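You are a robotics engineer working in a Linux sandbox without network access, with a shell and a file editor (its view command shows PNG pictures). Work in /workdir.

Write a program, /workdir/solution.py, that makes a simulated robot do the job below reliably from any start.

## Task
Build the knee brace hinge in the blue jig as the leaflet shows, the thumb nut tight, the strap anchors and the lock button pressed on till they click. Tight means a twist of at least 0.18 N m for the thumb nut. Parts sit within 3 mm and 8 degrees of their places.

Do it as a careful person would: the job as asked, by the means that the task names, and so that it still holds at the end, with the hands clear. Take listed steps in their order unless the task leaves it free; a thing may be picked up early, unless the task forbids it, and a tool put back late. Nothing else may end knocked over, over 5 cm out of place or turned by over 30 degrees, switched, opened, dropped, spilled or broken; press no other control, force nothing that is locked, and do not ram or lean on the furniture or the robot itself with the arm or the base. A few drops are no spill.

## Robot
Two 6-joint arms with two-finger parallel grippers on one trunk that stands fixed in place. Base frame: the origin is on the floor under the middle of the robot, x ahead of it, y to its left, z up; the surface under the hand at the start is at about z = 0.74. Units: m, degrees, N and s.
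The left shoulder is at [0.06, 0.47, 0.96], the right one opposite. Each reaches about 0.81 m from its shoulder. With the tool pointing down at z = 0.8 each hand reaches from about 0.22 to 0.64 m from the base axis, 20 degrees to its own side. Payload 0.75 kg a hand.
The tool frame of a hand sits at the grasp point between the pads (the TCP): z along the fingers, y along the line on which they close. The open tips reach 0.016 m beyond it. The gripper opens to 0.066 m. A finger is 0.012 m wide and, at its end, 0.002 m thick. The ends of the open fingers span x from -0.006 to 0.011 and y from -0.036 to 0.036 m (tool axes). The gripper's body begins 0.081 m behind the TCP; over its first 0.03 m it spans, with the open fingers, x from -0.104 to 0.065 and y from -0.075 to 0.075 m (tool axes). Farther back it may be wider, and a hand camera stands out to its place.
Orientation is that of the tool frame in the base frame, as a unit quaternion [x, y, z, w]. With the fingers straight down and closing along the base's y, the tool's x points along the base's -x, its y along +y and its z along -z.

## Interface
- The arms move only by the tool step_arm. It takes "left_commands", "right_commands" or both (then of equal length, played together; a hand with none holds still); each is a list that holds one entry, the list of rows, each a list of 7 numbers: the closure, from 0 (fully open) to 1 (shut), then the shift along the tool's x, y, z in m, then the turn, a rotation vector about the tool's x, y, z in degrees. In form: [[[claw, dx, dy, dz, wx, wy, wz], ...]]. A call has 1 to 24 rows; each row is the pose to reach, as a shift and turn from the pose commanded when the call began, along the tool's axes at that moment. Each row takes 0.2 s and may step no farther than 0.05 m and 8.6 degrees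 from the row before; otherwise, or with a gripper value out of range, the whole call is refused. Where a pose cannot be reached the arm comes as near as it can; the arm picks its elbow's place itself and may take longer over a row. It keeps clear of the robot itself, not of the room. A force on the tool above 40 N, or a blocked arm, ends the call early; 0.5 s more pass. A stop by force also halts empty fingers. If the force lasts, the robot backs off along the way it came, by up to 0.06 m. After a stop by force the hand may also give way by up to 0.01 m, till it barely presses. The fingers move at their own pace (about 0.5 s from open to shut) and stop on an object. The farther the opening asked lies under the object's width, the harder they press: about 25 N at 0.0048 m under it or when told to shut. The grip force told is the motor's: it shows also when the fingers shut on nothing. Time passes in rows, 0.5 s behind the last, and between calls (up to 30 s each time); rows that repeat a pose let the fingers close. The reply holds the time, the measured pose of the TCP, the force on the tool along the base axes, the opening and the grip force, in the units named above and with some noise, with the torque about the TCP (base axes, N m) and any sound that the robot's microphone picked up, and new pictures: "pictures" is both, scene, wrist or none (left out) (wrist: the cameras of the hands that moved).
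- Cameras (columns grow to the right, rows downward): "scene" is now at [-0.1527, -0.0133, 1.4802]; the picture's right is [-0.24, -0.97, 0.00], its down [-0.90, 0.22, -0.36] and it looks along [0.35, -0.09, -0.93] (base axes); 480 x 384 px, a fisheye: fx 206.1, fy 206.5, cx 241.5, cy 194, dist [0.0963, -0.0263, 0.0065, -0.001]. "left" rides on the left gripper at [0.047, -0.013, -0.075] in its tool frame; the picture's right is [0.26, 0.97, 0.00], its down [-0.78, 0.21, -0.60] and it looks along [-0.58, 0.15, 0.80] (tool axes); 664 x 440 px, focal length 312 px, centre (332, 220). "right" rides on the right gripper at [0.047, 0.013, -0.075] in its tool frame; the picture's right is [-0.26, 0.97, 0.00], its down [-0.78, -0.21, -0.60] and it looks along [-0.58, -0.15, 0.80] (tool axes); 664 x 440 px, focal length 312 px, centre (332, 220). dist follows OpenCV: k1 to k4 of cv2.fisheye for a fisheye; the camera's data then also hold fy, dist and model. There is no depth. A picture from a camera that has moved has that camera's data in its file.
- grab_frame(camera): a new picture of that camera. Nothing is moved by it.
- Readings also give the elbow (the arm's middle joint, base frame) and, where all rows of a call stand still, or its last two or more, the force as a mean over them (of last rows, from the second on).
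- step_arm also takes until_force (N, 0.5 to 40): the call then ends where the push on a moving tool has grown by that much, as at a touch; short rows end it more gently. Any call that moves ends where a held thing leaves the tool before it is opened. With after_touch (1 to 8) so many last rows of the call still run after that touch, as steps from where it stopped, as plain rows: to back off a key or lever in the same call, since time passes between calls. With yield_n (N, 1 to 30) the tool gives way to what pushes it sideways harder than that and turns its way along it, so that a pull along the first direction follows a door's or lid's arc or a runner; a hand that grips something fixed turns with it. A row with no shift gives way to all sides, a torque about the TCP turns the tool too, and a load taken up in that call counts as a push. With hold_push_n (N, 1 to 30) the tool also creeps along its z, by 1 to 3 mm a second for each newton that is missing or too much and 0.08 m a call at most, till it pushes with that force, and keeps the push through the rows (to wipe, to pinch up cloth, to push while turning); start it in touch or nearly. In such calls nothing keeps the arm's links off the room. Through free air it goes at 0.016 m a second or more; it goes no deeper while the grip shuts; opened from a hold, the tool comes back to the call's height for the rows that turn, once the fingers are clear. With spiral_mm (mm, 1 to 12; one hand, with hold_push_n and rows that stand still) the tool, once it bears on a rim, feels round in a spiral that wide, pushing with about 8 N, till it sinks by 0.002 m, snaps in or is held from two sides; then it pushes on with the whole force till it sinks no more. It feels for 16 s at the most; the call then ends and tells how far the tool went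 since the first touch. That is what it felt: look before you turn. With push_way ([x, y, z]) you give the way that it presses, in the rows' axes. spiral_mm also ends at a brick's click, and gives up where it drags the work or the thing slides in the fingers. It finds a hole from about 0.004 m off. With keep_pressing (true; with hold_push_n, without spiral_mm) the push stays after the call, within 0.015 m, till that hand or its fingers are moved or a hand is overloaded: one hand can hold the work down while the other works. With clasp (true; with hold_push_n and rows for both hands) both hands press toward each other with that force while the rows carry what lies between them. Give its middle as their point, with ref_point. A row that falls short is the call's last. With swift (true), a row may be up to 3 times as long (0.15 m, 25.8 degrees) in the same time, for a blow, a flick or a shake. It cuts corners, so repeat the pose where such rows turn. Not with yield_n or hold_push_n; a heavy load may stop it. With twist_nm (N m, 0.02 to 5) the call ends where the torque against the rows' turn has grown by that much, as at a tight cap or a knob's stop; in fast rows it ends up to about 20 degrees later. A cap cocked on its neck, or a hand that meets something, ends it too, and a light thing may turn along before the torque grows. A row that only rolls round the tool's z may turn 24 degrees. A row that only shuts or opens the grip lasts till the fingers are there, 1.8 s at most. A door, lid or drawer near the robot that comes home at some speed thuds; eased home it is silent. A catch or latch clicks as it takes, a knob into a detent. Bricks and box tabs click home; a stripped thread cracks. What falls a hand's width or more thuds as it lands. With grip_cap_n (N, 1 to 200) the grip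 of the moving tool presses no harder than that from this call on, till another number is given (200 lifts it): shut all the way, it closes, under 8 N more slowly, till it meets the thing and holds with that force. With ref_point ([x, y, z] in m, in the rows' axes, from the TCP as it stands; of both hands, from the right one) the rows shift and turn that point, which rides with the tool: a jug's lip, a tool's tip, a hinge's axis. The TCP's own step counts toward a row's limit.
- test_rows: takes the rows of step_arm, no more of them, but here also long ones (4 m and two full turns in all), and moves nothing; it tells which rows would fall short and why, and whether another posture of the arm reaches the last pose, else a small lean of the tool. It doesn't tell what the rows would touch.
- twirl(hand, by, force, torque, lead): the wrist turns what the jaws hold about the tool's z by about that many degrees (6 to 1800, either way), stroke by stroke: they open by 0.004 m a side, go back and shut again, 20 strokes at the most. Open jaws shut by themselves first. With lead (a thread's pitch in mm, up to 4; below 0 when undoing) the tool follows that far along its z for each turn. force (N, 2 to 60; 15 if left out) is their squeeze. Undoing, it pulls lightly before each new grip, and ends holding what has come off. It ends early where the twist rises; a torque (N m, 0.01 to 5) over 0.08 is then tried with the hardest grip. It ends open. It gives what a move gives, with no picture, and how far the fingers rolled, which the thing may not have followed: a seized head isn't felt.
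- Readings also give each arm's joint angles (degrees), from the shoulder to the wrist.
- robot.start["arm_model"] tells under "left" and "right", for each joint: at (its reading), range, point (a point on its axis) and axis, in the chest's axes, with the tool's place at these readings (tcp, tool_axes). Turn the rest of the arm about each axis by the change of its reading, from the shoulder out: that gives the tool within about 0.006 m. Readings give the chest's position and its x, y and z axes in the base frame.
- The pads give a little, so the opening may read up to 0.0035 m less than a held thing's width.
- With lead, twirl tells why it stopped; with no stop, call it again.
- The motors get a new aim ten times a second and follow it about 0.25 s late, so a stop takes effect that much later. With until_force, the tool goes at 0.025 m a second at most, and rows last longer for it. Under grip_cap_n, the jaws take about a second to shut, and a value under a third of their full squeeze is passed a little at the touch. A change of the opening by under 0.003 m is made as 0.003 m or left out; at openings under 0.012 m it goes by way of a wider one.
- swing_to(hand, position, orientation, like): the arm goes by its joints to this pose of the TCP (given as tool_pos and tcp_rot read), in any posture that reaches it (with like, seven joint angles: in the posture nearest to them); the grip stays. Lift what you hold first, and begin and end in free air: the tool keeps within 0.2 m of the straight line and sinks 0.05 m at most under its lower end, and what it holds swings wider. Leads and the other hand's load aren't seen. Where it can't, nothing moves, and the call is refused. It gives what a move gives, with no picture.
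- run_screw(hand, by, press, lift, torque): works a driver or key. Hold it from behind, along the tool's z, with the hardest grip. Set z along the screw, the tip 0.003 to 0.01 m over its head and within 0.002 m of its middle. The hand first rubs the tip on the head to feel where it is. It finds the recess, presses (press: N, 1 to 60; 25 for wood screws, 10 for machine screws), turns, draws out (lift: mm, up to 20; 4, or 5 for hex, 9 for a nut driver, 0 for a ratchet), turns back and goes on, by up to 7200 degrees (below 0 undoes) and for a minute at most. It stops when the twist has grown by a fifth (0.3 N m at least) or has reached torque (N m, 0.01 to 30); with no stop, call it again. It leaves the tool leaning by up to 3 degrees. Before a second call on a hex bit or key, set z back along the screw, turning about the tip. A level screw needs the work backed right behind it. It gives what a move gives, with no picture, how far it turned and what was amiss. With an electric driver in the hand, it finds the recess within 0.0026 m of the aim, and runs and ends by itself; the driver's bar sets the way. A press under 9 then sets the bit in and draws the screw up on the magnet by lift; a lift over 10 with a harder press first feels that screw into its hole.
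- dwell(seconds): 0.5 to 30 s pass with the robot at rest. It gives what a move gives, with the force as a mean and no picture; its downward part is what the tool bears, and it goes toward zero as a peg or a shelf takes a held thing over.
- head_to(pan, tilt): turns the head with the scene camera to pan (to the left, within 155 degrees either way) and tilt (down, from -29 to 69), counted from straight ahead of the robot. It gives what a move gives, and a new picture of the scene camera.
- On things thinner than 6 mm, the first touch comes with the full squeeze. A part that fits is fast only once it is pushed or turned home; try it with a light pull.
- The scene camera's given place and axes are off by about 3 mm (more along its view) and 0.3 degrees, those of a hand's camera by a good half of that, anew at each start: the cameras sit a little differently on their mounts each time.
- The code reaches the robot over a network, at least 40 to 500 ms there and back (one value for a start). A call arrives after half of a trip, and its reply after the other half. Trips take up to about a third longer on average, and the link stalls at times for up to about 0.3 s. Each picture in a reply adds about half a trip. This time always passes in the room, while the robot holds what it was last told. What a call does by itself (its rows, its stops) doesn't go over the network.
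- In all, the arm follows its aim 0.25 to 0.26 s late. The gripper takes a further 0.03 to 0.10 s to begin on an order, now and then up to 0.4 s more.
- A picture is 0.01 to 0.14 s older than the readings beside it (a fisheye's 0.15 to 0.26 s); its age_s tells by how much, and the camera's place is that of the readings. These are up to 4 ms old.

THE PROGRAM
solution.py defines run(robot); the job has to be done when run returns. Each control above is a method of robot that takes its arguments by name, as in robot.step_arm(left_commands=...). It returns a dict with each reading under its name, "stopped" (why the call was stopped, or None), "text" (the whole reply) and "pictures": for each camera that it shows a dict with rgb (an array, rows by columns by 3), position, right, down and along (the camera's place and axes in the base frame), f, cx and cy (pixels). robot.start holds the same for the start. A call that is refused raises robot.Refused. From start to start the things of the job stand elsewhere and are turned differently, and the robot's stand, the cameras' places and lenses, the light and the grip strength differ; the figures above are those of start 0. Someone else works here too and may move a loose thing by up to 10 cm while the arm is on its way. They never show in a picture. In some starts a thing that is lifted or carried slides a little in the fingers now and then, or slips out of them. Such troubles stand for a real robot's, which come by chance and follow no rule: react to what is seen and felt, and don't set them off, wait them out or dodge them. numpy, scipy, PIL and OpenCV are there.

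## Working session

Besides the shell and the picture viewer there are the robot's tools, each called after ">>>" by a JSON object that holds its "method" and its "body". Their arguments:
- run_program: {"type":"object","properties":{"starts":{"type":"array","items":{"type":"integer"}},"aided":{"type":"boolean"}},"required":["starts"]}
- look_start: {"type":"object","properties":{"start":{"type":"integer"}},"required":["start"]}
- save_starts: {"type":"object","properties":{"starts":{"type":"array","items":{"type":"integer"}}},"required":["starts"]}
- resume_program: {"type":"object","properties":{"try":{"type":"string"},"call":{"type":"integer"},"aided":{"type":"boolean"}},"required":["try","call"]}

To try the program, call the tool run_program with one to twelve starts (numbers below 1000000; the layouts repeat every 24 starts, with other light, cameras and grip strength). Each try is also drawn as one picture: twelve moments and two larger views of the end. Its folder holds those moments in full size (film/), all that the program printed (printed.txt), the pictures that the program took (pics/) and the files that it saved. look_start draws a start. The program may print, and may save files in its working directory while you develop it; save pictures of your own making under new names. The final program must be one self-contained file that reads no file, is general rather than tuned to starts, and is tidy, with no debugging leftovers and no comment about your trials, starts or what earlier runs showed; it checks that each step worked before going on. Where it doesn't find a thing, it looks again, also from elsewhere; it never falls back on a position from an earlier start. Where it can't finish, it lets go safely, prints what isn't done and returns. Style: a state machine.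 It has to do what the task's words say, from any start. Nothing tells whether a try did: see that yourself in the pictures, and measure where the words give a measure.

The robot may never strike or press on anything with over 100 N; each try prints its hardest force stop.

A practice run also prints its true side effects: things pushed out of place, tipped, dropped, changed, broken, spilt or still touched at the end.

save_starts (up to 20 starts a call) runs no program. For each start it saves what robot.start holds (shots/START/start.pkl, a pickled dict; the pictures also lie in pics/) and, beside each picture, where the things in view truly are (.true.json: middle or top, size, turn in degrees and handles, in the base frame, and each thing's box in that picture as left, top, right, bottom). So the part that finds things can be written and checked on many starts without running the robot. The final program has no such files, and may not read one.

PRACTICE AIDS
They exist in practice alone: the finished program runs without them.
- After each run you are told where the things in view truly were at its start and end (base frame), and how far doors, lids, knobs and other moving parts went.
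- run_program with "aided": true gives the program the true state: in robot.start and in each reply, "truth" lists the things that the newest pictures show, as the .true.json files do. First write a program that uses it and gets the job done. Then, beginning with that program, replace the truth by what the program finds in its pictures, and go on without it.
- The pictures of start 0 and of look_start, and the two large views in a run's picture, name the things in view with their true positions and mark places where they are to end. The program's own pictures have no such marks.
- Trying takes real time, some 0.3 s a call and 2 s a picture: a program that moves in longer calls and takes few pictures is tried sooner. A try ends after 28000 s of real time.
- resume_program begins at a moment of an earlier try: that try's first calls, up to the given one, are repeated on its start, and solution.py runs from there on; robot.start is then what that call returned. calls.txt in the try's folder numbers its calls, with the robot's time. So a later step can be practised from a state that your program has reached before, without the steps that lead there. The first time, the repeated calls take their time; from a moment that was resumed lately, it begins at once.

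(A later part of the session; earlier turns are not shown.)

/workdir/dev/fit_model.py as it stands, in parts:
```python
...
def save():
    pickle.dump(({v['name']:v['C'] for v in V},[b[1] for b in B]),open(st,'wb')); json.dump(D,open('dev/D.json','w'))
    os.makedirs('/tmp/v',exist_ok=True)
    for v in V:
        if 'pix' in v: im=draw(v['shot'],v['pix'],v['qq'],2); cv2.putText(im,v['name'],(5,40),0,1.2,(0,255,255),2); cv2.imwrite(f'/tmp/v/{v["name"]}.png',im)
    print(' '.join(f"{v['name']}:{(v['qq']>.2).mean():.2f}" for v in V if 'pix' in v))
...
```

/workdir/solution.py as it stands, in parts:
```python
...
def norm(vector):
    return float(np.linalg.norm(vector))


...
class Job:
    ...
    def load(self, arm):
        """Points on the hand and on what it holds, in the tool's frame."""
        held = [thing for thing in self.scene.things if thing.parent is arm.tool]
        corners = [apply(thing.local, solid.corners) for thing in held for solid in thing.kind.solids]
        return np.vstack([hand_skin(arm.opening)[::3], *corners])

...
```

>>> {"method": "run_program", "body": {"starts": [83,68,50,52,54,58,60,61,63,64]}}

```text
start 83: the program ran to its end; ended at 1352 s after 794 calls; force stops 0; side effects: none; picture: runs/032_start83/film.png
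truly, at the start (base frame, m): round knee pad middle [0.735, 0.374, 0.745], turned -111.0 degrees; hinge hub middle [0.739, 0.467, 0.763], turned -98.0 degrees; nylon washer middle [0.451, 0.013, 0.759], turned -92.0 degrees; long thigh bar middle [0.456, 0.182, 0.764], turned -92.0 degrees; nylon washer middle [0.394, 0.015, 0.759], turned -92.0 degrees; short calf bar middle [0.401, 0.192, 0.76], turned -92.0 degrees; nylon washer middle [0.449, -0.047, 0.759], turned -92.0 degrees; angle plate middle [0.419, -0.166, 0.762], turned -92.0 degrees; green stop pin middle [0.392, -0.046, 0.765], turned -92.0 degrees; red stop pin middle [0.39, -0.088, 0.765], turned -92.0 degrees; padded cuff middle [0.398, 0.37, 0.753], turned -94.0 degrees; padded cuff middle [0.452, 0.474, 0.753], turned -75.0 degrees; padded cuff middle [0.409, -0.279, 0.753], turned -92.0 degrees; padded cuff middle [0.431, -0.399, 0.753], turned -114.0 degrees; thumb nut middle [0.689, -0.209, 0.752], turned -66.0 degrees; lock button middle [0.646, -0.371, 0.747], turned -64.0 degrees
truly, at the end (base frame, m): long thigh bar middle [0.592, 0.164, 0.778], turned -89.0 degrees; short calf bar middle [0.592, -0.033, 0.78], turned -90.0 degrees; angle plate middle [0.6, 0.06, 0.789], turned -91.0 degrees; padded cuff middle [0.592, 0.254, 0.772], turned -90.0 degrees; padded cuff middle [0.592, 0.165, 0.772], turned -90.0 degrees; padded cuff middle [0.592, -0.115, 0.779], turned -90.0 degrees; padded cuff middle [0.593, -0.035, 0.779], turned 90.0 degrees; thumb nut middle [0.593, 0.06, 0.805], turned -98.0 degrees; lock button middle [0.592, 0.115, 0.779], turned 90.0 degrees; strap anchor middle [0.592, 0.254, 0.779], turned -90.0 degrees; strap anchor middle [0.592, 0.165, 0.779], turned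 -89.0 degrees; strap anchor middle [0.592, -0.115, 0.786], turned -90.0 degrees; strap anchor middle [0.593, -0.035, 0.786], turned -89.0 degrees; hinge parts board middle [0.425, 0.044, 0.752], turned -92.0 degrees
The hinge is built.

start 68: the program ran to its end; ended at 1637 s after 986 calls; force stops 0; side effects: none; picture: runs/032_start68/film.png
truly, at the start (base frame, m): round knee pad middle [0.695, 0.356, 0.745], turned -72.0 degrees; hinge hub middle [0.682, 0.462, 0.763], turned -99.0 degrees; nylon washer middle [0.478, 0.019, 0.759], turned -88.0 degrees; long thigh bar middle [0.472, 0.188, 0.764], turned -88.0 degrees; nylon washer middle [0.421, 0.017, 0.759], turned -88.0 degrees; short calf bar middle [0.417, 0.194, 0.76], turned -88.0 degrees; nylon washer middle [0.481, -0.041, 0.759], turned -88.0 degrees; angle plate middle [0.46, -0.162, 0.762], turned -88.0 degrees; green stop pin middle [0.424, -0.044, 0.765], turned -88.0 degrees; red stop pin middle [0.425, -0.086, 0.765], turned -88.0 degrees; padded cuff middle [0.431, 0.36, 0.753], turned -86.0 degrees; padded cuff middle [0.493, 0.534, 0.753], turned -97.0 degrees; padded cuff middle [0.461, -0.263, 0.753], turned -94.0 degrees; padded cuff middle [0.412, -0.355, 0.753], turned -95.0 degrees; thumb nut middle [0.713, -0.25, 0.752], turned -103.0 degrees; lock button middle [0.776, -0.354, 0.747], turned -100.0 degrees
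truly, at the end (base frame, m): round knee pad middle [0.592, 0.059, 0.757], turned -74.0 degrees; hinge hub middle [0.601, 0.06, 0.786], turned -91.0 degrees; nylon washer middle [0.593, 0.06, 0.777], turned -106.0 degrees; long thigh bar middle [0.592, 0.164, 0.778], turned -89.0 degrees; short calf bar middle [0.592, -0.033, 0.78], turned -90.0 degrees; angle plate middle [0.6, 0.06, 0.789], turned -91.0 degrees; padded cuff middle [0.591, 0.255, 0.772], turned -90.0 degrees; padded cuff middle [0.592, 0.166, 0.772], turned -90.0 degrees; padded cuff middle [0.591, -0.115, 0.779], turned -90.0 degrees; padded cuff middle [0.592, -0.034, 0.779], turned 90.0 degrees; thumb nut middle [0.593, 0.06, 0.805], turned -125.0 degrees; lock button middle [0.592, 0.115, 0.779], turned 91.0 degrees; strap anchor middle [0.592, 0.166, 0.779], turned -89.0 degrees; strap anchor middle [0.591, 0.255, 0.779], turned -89.0 degrees; strap anchor middle [0.592, -0.034, 0.786], turned -89.0 degrees; strap anchor middle [0.591, -0.115, 0.786], turned -89.0 degrees
The hinge is built.

start 50: the program ran to its end; ended at 1531 s after 1060 calls; force stops 0; side effects: none; picture: runs/032_start50/film.png
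truly, at the start (base frame, m): round knee pad middle [0.661, 0.317, 0.745], turned -116.0 degrees; hinge hub middle [0.765, 0.428, 0.763], turned -77.0 degrees; nylon washer middle [0.466, -0.029, 0.759], turned -91.0 degrees; long thigh bar middle [0.469, 0.14, 0.764], turned -91.0 degrees; nylon washer middle [0.409, -0.027, 0.759], turned -91.0 degrees; short calf bar middle [0.414, 0.15, 0.76], turned -91.0 degrees; nylon washer middle [0.465, -0.088, 0.759], turned -91.0 degrees; angle plate middle [0.437, -0.208, 0.762], turned -91.0 degrees; green stop pin middle [0.408, -0.088, 0.765], turned -91.0 degrees; red stop pin middle [0.407, -0.13, 0.765], turned -91.0 degrees; padded cuff middle [0.434, 0.323, 0.753], turned -103.0 degrees; padded cuff middle [0.431, 0.448, 0.753], turned -59.0 degrees; padded cuff middle [0.459, -0.313, 0.753], turned -93.0 degrees; padded cuff middle [0.429, -0.433, 0.753], turned -66.0 degrees; thumb nut middle [0.694, -0.278, 0.752], turned -73.0 degrees; lock button middle [0.769, -0.41, 0.747], turned -92.0 degrees
truly, at the end (base frame, m): round knee pad middle [0.593, 0.01, 0.757], turned -46.0 degrees; hinge hub middle [0.6, 0.01, 0.786], turned -92.0 degrees; nylon washer middle [0.592, 0.01, 0.777], turned -107.0 degrees; long thigh bar middle [0.591, 0.115, 0.778], turned -90.0 degrees; short calf bar middle [0.592, -0.083, 0.78], turned -90.0 degrees; angle plate middle [0.599, 0.01, 0.789], turned -91.0 degrees; padded cuff middle [0.591, 0.205, 0.772], turned -90.0 degrees; padded cuff middle [0.592, 0.115, 0.772], turned 90.0 degrees; padded cuff middle [0.593, -0.085, 0.779], turned 90.0 degrees; padded cuff middle [0.592, -0.165, 0.779], turned -90.0 degrees; thumb nut middle [0.593, 0.01, 0.805], turned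 -47.0 degrees; lock button middle [0.592, 0.066, 0.779], turned 92.0 degrees; strap anchor middle [0.592, 0.115, 0.779], turned -90.0 degrees; strap anchor middle [0.591, 0.205, 0.779], turned -90.0 degrees; strap anchor middle [0.593, -0.085, 0.786], turned -90.0 degrees; strap anchor middle [0.592, -0.165, 0.786], turned -89.0 degrees
The hinge is built.

start 52: the program ran to its end; ended at 1296 s after 794 calls; force stops 0; side effects: none; picture: runs/032_start52/film.png
truly, at the start (base frame, m): round knee pad middle [0.699, 0.324, 0.745], turned -109.0 degrees; hinge hub middle [0.714, 0.427, 0.763], turned -125.0 degrees; nylon washer middle [0.448, -0.032, 0.759], turned -91.0 degrees; long thigh bar middle [0.451, 0.137, 0.764], turned -91.0 degrees; nylon washer middle [0.391, -0.031, 0.759], turned -91.0 degrees; short calf bar middle [0.396, 0.146, 0.76], turned -91.0 degrees; nylon washer middle [0.447, -0.092, 0.759], turned -91.0 degrees; angle plate middle [0.42, -0.211, 0.762], turned -91.0 degrees; green stop pin middle [0.39, -0.092, 0.765], turned -91.0 degrees; red stop pin middle [0.389, -0.134, 0.765], turned -91.0 degrees; padded cuff middle [0.444, 0.329, 0.753], turned -95.0 degrees; padded cuff middle [0.446, 0.425, 0.753], turned -67.0 degrees; padded cuff middle [0.456, -0.318, 0.753], turned -76.0 degrees; padded cuff middle [0.433, -0.443, 0.753], turned -97.0 degrees; thumb nut middle [0.696, -0.311, 0.752], turned -61.0 degrees; lock button middle [0.596, -0.299, 0.747], turned -89.0 degrees
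truly, at the end (base frame, m): round knee pad middle [0.592, 0.009, 0.757], turned -139.0 degrees; hinge hub middle [0.601, 0.01, 0.786], turned -91.0 degrees; nylon washer middle [0.593, 0.01, 0.777], turned -108.0 degrees; long thigh bar middle [0.592, 0.114, 0.778], turned -89.0 degrees; short calf bar middle [0.592, -0.083, 0.78], turned -90.0 degrees; angle plate middle [0.6, 0.01, 0.789], turned -91.0 degrees; padded cuff middle [0.591, 0.205, 0.772], turned -90.0 degrees; padded cuff middle [0.592, 0.115, 0.772], turned 90.0 degrees; padded cuff middle [0.592, -0.085, 0.779], turned -90.0 degrees; padded cuff middle [0.592, -0.166, 0.779], turned -90.0 degrees; lock button middle [0.592, 0.065, 0.779], turned 91.0 degrees; strap anchor middle [0.592, 0.115, 0.779], turned -89.0 degrees; strap anchor middle [0.591, 0.205, 0.779], turned -90.0 degrees; strap anchor middle [0.592, -0.166, 0.786], turned -91.0 degrees; strap anchor middle [0.592, -0.085, 0.786], turned -91.0 degrees
The hinge is built.

start 54: the program ran to its end; ended at 1261 s after 808 calls; force stops 0; side effects: none; picture: runs/032_start54/film.png
truly, at the start (base frame, m): round knee pad middle [0.674, 0.344, 0.745], turned -86.0 degrees; hinge hub middle [0.662, 0.447, 0.763], turned -89.0 degrees; nylon washer middle [0.446, -0.01, 0.759], turned -91.0 degrees; long thigh bar middle [0.449, 0.159, 0.764], turned -91.0 degrees; nylon washer middle [0.389, -0.009, 0.759], turned -91.0 degrees; short calf bar middle [0.394, 0.168, 0.76], turned -91.0 degrees; nylon washer middle [0.445, -0.07, 0.759], turned -91.0 degrees; angle plate middle [0.418, -0.189, 0.762], turned -91.0 degrees; green stop pin middle [0.388, -0.07, 0.765], turned -91.0 degrees; red stop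 pin middle [0.388, -0.112, 0.765], turned -91.0 degrees; padded cuff middle [0.428, 0.336, 0.753], turned -92.0 degrees; padded cuff middle [0.416, 0.456, 0.753], turned -75.0 degrees; padded cuff middle [0.439, -0.307, 0.753], turned -90.0 degrees; padded cuff middle [0.444, -0.401, 0.753], turned -55.0 degrees; thumb nut middle [0.706, -0.222, 0.752], turned -72.0 degrees; lock button middle [0.603, -0.319, 0.747], turned -79.0 degrees
truly, at the end (base frame, m): round knee pad middle [0.592, 0.009, 0.757], turned -119.0 degrees; hinge hub middle [0.6, 0.01, 0.786], turned -92.0 degrees; nylon washer middle [0.592, 0.01, 0.777], turned -109.0 degrees; long thigh bar middle [0.592, 0.114, 0.778], turned -90.0 degrees; short calf bar middle [0.592, -0.083, 0.78], turned -90.0 degrees; angle plate middle [0.599, 0.01, 0.789], turned -91.0 degrees; padded cuff middle [0.592, 0.114, 0.772], turned -90.0 degrees; padded cuff middle [0.592, 0.204, 0.772], turned -90.0 degrees; padded cuff middle [0.593, -0.085, 0.779], turned 90.0 degrees; padded cuff middle [0.593, -0.165, 0.779], turned -90.0 degrees; thumb nut middle [0.592, 0.011, 0.805], turned -116.0 degrees; lock button middle [0.592, 0.065, 0.779], turned 88.0 degrees; strap anchor middle [0.592, 0.114, 0.779], turned -90.0 degrees; strap anchor middle [0.592, 0.204, 0.779], turned -90.0 degrees; strap anchor middle [0.593, -0.085, 0.786], turned -89.0 degrees; strap anchor middle [0.593, -0.165, 0.786], turned -91.0 degrees
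The hinge is built.

start 58: the program ran to its end; ended at 1338 s after 810 calls; force stops 0; side effects: none; picture: runs/032_start58/film.png
truly, at the start (base frame, m): round knee pad middle [0.67, 0.324, 0.745], turned -73.0 degrees; hinge hub middle [0.771, 0.316, 0.763], turned -122.0 degrees; nylon washer middle [0.452, -0.015, 0.759], turned -96.0 degrees; long thigh bar middle [0.469, 0.154, 0.764], turned -96.0 degrees; nylon washer middle [0.395, -0.009, 0.759], turned -96.0 degrees; short calf bar middle [0.415, 0.167, 0.76], turned -96.0 degrees; nylon washer middle [0.446, -0.074, 0.759], turned -96.0 degrees; angle plate middle [0.408, -0.191, 0.762], turned -96.0 degrees; green stop pin middle [0.389, -0.069, 0.765], turned -96.0 degrees; red stop pin middle [0.385, -0.111, 0.765], turned -96.0 degrees; padded cuff middle [0.422, 0.335, 0.753], turned -80.0 degrees; padded cuff middle [0.438, 0.431, 0.753], turned -81.0 degrees; padded cuff middle [0.43, -0.296, 0.753], turned -86.0 degrees; padded cuff middle [0.426, -0.423, 0.753], turned -91.0 degrees; thumb nut middle [0.698, -0.312, 0.752], turned -103.0 degrees; lock button middle [0.626, -0.277, 0.747], turned -105.0 degrees
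truly, at the end (base frame, m): round knee pad middle [0.592, 0.009, 0.757], turned -113.0 degrees; hinge hub middle [0.6, 0.01, 0.786], turned -92.0 degrees; nylon washer middle [0.592, 0.01, 0.777], turned -116.0 degrees; long thigh bar middle [0.592, 0.114, 0.778], turned -90.0 degrees; short calf bar middle [0.592, -0.083, 0.78], turned -90.0 degrees; angle plate middle [0.599, 0.01, 0.789], turned -91.0 degrees; padded cuff middle [0.591, 0.115, 0.772], turned 90.0 degrees; padded cuff middle [0.592, 0.204, 0.772], turned -90.0 degrees; padded cuff middle [0.593, -0.165, 0.779], turned -90.0 degrees; padded cuff middle [0.593, -0.085, 0.779], turned -90.0 degrees; thumb nut middle [0.592, 0.011, 0.805], turned -87.0 degrees; lock button middle [0.592, 0.065, 0.779], turned 90.0 degrees; strap anchor middle [0.592, 0.204, 0.779], turned -90.0 degrees; strap anchor middle [0.591, 0.115, 0.779], turned -89.0 degrees; strap anchor middle [0.593, -0.165, 0.786], turned -90.0 degrees; strap anchor middle [0.593, -0.085, 0.786], turned -90.0 degrees
The hinge is built.

start 60: the program ran to its end; ended at 1396 s after 885 calls; force stops 0; side effects: none; picture: runs/032_start60/film.png
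truly, at the start (base frame, m): round knee pad middle [0.745, 0.321, 0.745], turned -94.0 degrees; hinge hub middle [0.717, 0.416, 0.763], turned -81.0 degrees; nylon washer middle [0.456, -0.007, 0.759], turned -91.0 degrees; long thigh bar middle [0.459, 0.162, 0.764], turned -91.0 degrees; nylon washer middle [0.399, -0.006, 0.759], turned -91.0 degrees; short calf bar middle [0.404, 0.171, 0.76], turned -91.0 degrees; nylon washer middle [0.455, -0.067, 0.759], turned -91.0 degrees; angle plate middle [0.427, -0.186, 0.762], turned -91.0 degrees; green stop pin middle [0.398, -0.067, 0.765], turned -91.0 degrees; red stop pin middle [0.397, -0.109, 0.765], turned -91.0 degrees; padded cuff middle [0.444, 0.333, 0.753], turned -97.0 degrees; padded cuff middle [0.458, 0.467, 0.753], turned -88.0 degrees; padded cuff middle [0.408, -0.299, 0.753], turned -101.0 degrees; padded cuff middle [0.446, -0.421, 0.753], turned -79.0 degrees; thumb nut middle [0.67, -0.244, 0.752], turned -128.0 degrees; lock button middle [0.577, -0.336, 0.747], turned -63.0 degrees
truly, at the end (base frame, m): round knee pad middle [0.592, 0.009, 0.757], turned -106.0 degrees; hinge hub middle [0.601, 0.01, 0.786], turned -91.0 degrees; nylon washer middle [0.593, 0.01, 0.777], turned -106.0 degrees; long thigh bar middle [0.592, 0.114, 0.778], turned -90.0 degrees; short calf bar middle [0.592, -0.083, 0.78], turned -90.0 degrees; angle plate middle [0.6, 0.01, 0.789], turned -91.0 degrees; padded cuff middle [0.592, 0.205, 0.772], turned -90.0 degrees; padded cuff middle [0.592, 0.115, 0.772], turned -90.0 degrees; padded cuff middle [0.593, -0.084, 0.779], turned -90.0 degrees; padded cuff middle [0.593, -0.165, 0.779], turned -90.0 degrees; thumb nut middle [0.593, 0.01, 0.805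], turned -155.0 degrees; lock button middle [0.592, 0.065, 0.779], turned 89.0 degrees; strap anchor middle [0.592, 0.115, 0.779], turned -90.0 degrees; strap anchor middle [0.592, 0.205, 0.779], turned -90.0 degrees; strap anchor middle [0.593, -0.084, 0.786], turned -90.0 degrees; strap anchor middle [0.593, -0.165, 0.786], turned -90.0 degrees
The hinge is built.

start 61: the program ran to its end; ended at 1324 s after 887 calls; force stops 0; side effects: none; picture: runs/032_start61/film.png
truly, at the start (base frame, m): round knee pad middle [0.659, 0.303, 0.745], turned -107.0 degrees; hinge hub middle [0.751, 0.343, 0.763], turned -86.0 degrees; nylon washer middle [0.453, -0.011, 0.759], turned -93.0 degrees; long thigh bar middle [0.462, 0.157, 0.764], turned -93.0 degrees; nylon washer middle [0.396, -0.008, 0.759], turned -93.0 degrees; short calf bar middle [0.407, 0.168, 0.76], turned -93.0 degrees; nylon washer middle [0.449, -0.071, 0.759], turned -93.0 degrees; angle plate middle [0.417, -0.19, 0.762], turned -93.0 degrees; green stop pin middle [0.392, -0.069, 0.765], turned -93.0 degrees; red stop pin middle [0.39, -0.111, 0.765], turned -93.0 degrees; padded cuff middle [0.414, 0.335, 0.753], turned -75.0 degrees; padded cuff middle [0.429, 0.439, 0.753], turned -90.0 degrees; padded cuff middle [0.418, -0.292, 0.753], turned -85.0 degrees; padded cuff middle [0.444, -0.428, 0.753], turned -104.0 degrees; thumb nut middle [0.674, -0.281, 0.752], turned -79.0 degrees; strap anchor middle [0.538, 0.314, 0.747], turned -93.0 degrees
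truly, at the end (base frame, m): round knee pad middle [0.592, 0.01, 0.757], turned -64.0 degrees; hinge hub middle [0.601, 0.01, 0.786], turned -91.0 degrees; nylon washer middle [0.593, 0.01, 0.777], turned -51.0 degrees; long thigh bar middle [0.592, 0.114, 0.778], turned -89.0 degrees; short calf bar middle [0.593, -0.083, 0.78], turned -90.0 degrees; angle plate middle [0.6, 0.01, 0.789], turned -90.0 degrees; padded cuff middle [0.593, 0.114, 0.772], turned -90.0 degrees; padded cuff middle [0.592, 0.205, 0.772], turned -89.0 degrees; padded cuff middle [0.593, -0.164, 0.779], turned -90.0 degrees; padded cuff middle [0.593, -0.084, 0.779], turned -90.0 degrees; thumb nut middle [0.593, 0.01, 0.805], turned -53.0 degrees; lock button middle [0.593, 0.065, 0.779], turned 90.0 degrees; strap anchor middle [0.592, 0.205, 0.779], turned -90.0 degrees; strap anchor middle [0.593, 0.114, 0.779], turned -90.0 degrees; strap anchor middle [0.593, -0.164, 0.786], turned -88.0 degrees; strap anchor middle [0.593, -0.084, 0.786], turned -88.0 degrees
The hinge is built.

start 63: the program ran to its end; ended at 1404 s after 866 calls; force stops 0; side effects: none; picture: runs/032_start63/film.png
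truly, at the start (base frame, m): round knee pad middle [0.738, 0.334, 0.745], turned -65.0 degrees; hinge hub middle [0.783, 0.425, 0.763], turned -91.0 degrees; nylon washer middle [0.47, -0.01, 0.759], turned -86.0 degrees; long thigh bar middle [0.458, 0.159, 0.764], turned -86.0 degrees; nylon washer middle [0.413, -0.014, 0.759], turned -86.0 degrees; short calf bar middle [0.403, 0.163, 0.76], turned -86.0 degrees; nylon washer middle [0.474, -0.07, 0.759], turned -86.0 degrees; angle plate middle [0.456, -0.191, 0.762], turned -86.0 degrees; green stop pin middle [0.417, -0.075, 0.765], turned -86.0 degrees; red stop pin middle [0.42, -0.116, 0.765], turned -86.0 degrees; padded cuff middle [0.445, 0.328, 0.753], turned -85.0 degrees; padded cuff middle [0.422, 0.465, 0.753], turned -128.0 degrees; padded cuff middle [0.455, -0.302, 0.753], turned -79.0 degrees; padded cuff middle [0.418, -0.396, 0.753], turned -89.0 degrees; thumb nut middle [0.69, -0.292, 0.752], turned -120.0 degrees; lock button middle [0.75, -0.4, 0.747], turned -116.0 degrees
truly, at the end (base frame, m): round knee pad middle [0.592, 0.01, 0.757], turned -84.0 degrees; hinge hub middle [0.6, 0.01, 0.786], turned -91.0 degrees; nylon washer middle [0.592, 0.01, 0.777], turned -52.0 degrees; long thigh bar middle [0.593, 0.114, 0.778], turned -90.0 degrees; short calf bar middle [0.592, -0.083, 0.78], turned -90.0 degrees; angle plate middle [0.6, 0.009, 0.789], turned -90.0 degrees; padded cuff middle [0.593, 0.115, 0.772], turned -90.0 degrees; padded cuff middle [0.593, 0.205, 0.772], turned -90.0 degrees; padded cuff middle [0.593, -0.085, 0.779], turned -90.0 degrees; padded cuff middle [0.593, -0.165, 0.779], turned -90.0 degrees; thumb nut middle [0.593, 0.01, 0.805], turned -169.0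 degrees; lock button middle [0.593, 0.065, 0.779], turned 89.0 degrees; strap anchor middle [0.593, 0.205, 0.779], turned -89.0 degrees; strap anchor middle [0.593, 0.115, 0.779], turned -90.0 degrees; strap anchor middle [0.593, -0.085, 0.786], turned -91.0 degrees; strap anchor middle [0.593, -0.165, 0.786], turned -91.0 degrees
The hinge is built.

start 64: the program ran to its end; ended at 1395 s after 851 calls; force stops 0; side effects: none; picture: runs/032_start64/film.png
truly, at the start (base frame, m): round knee pad middle [0.71, 0.301, 0.745], turned -98.0 degrees; hinge hub middle [0.671, 0.421, 0.763], turned -87.0 degrees; nylon washer middle [0.464, -0.021, 0.759], turned -91.0 degrees; long thigh bar middle [0.467, 0.147, 0.764], turned -91.0 degrees; nylon washer middle [0.407, -0.02, 0.759], turned -91.0 degrees; short calf bar middle [0.413, 0.157, 0.76], turned -91.0 degrees; nylon washer middle [0.463, -0.081, 0.759], turned -91.0 degrees; angle plate middle [0.435, -0.201, 0.762], turned -91.0 degrees; green stop pin middle [0.406, -0.081, 0.765], turned -91.0 degrees; red stop pin middle [0.405, -0.123, 0.765], turned -91.0 degrees; padded cuff middle [0.405, 0.312, 0.753], turned -92.0 degrees; padded cuff middle [0.416, 0.454, 0.753], turned -93.0 degrees; padded cuff middle [0.403, -0.305, 0.753], turned -84.0 degrees; padded cuff middle [0.447, -0.453, 0.753], turned -93.0 degrees; thumb nut middle [0.696, -0.204, 0.752], turned -120.0 degrees; lock button middle [0.673, -0.313, 0.747], turned -122.0 degrees
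truly, at the end (base frame, m): round knee pad middle [0.592, 0.009, 0.757], turned -58.0 degrees; hinge hub middle [0.6, 0.01, 0.786], turned -91.0 degrees; nylon washer middle [0.592, 0.01, 0.777], turned -66.0 degrees; long thigh bar middle [0.592, 0.114, 0.778], turned -90.0 degrees; short calf bar middle [0.592, -0.083, 0.78], turned -90.0 degrees; angle plate middle [0.6, 0.01, 0.789], turned -91.0 degrees; padded cuff middle [0.592, 0.114, 0.772], turned 90.0 degrees; padded cuff middle [0.592, 0.205, 0.772], turned -91.0 degrees; padded cuff middle [0.592, -0.165, 0.779], turned -90.0 degrees; padded cuff middle [0.593, -0.085, 0.779], turned -90.0 degrees; thumb nut middle [0.593, 0.01, 0.805], turned -152.0 degrees; lock button middle [0.592, 0.065, 0.779], turned 87.0 degrees; strap anchor middle [0.592, 0.114, 0.779], turned -90.0 degrees; strap anchor middle [0.592, 0.205, 0.779], turned -90.0 degrees; strap anchor middle [0.593, -0.085, 0.786], turned -89.0 degrees; strap anchor middle [0.592, -0.165, 0.786], turned -90.0 degrees
The hinge is built.
```

```bash
cd /workdir; cmp solution.py /tmp/final_032.py && echo same; python3 - <<'E'
import json,glob,os,numpy as np
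from PIL import Image, ImageDraw
T=[]
for s in (83,68,50,52,54,58,60,61,63,64):
    fs=sorted(glob.glob(f'runs/032_start{s}/pics/*.png'),key=lambda f:int(os.path.basename(f).split('_')[0]))
    P=np.array([json.load(open(f[:-4]+'.json'))['position'] for f in fs])
    k=next(k for k in range(len(fs)-8) if np.linalg.norm(P[k:k+8]-P[k+2],axis=1).max()<0.012)
    e=next(i for i in range(k+3,len(fs)) if np.linalg.norm(P[i]-P[k+2])>0.015)
    first=next(i for i in range(4,len(fs)) if P[i,2]<0.9)
    high=[os.path.basename(fs[i])[:-4].replace('_left','L').replace('_right','R') for i in range(first,len(fs)) if P[i,2]>0.925]
    print(s,'pics',len(fs),'before',k,'strokes',e-k,'after',len(fs)-e,'high views',high)
    t=Image.open(fs[e-1]).convert('RGB').crop((192,0,472,240)).resize((266,228),Image.LANCZOS).rotate(180)
    ImageDraw.Draw(t).text((4,4),f'start {s}',fill=(255,0,0)); T.append(np.array(t))
Image.fromarray(np.vstack([np.hstack(T[i:i+5]) for i in range(0,10,5)])).save('/tmp/m1.png')
E
grep -n -i "LOG\|debug\|open(\|pickle\|truth" solution.py | head
```

```text
same
83 pics 191 before 118 strokes 28 after 45 high views []
68 pics 213 before 128 strokes 28 after 57 high views []
50 pics 256 before 166 strokes 36 after 54 high views ['075L', '430L']
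52 pics 194 before 115 strokes 34 after 45 high views ['441R', '443R', '445R']
54 pics 199 before 119 strokes 35 after 45 high views ['298L', '301R', '304L']
58 pics 202 before 115 strokes 38 after 49 high views []
60 pics 203 before 120 strokes 35 after 48 high views ['331L']
61 pics 218 before 118 strokes 36 after 64 high views ['105R']
63 pics 210 before 128 strokes 34 after 48 high views ['773L']
64 pics 198 before 118 strokes 34 after 46 high views ['069L', '328L']
```

View /tmp/m1.png

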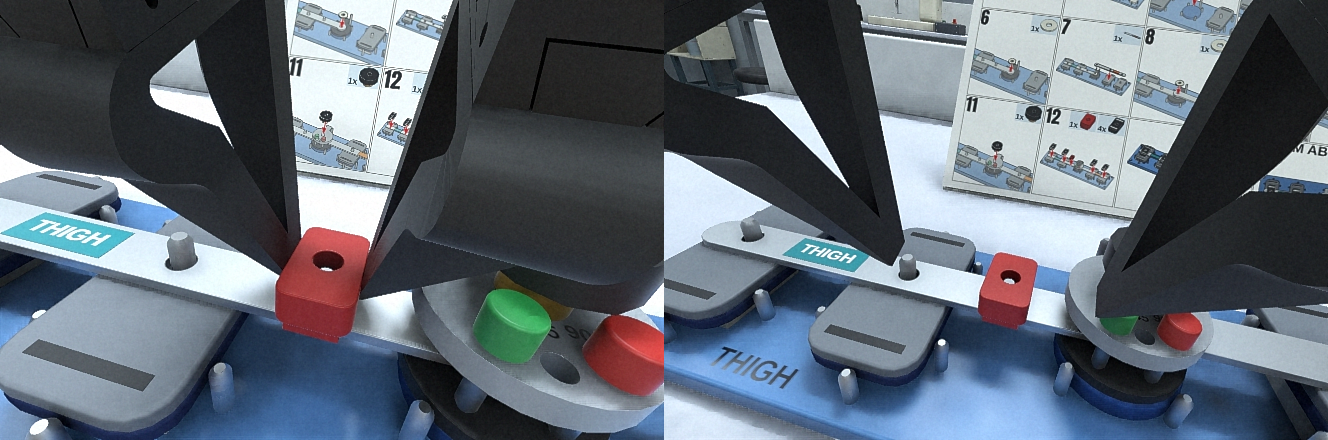

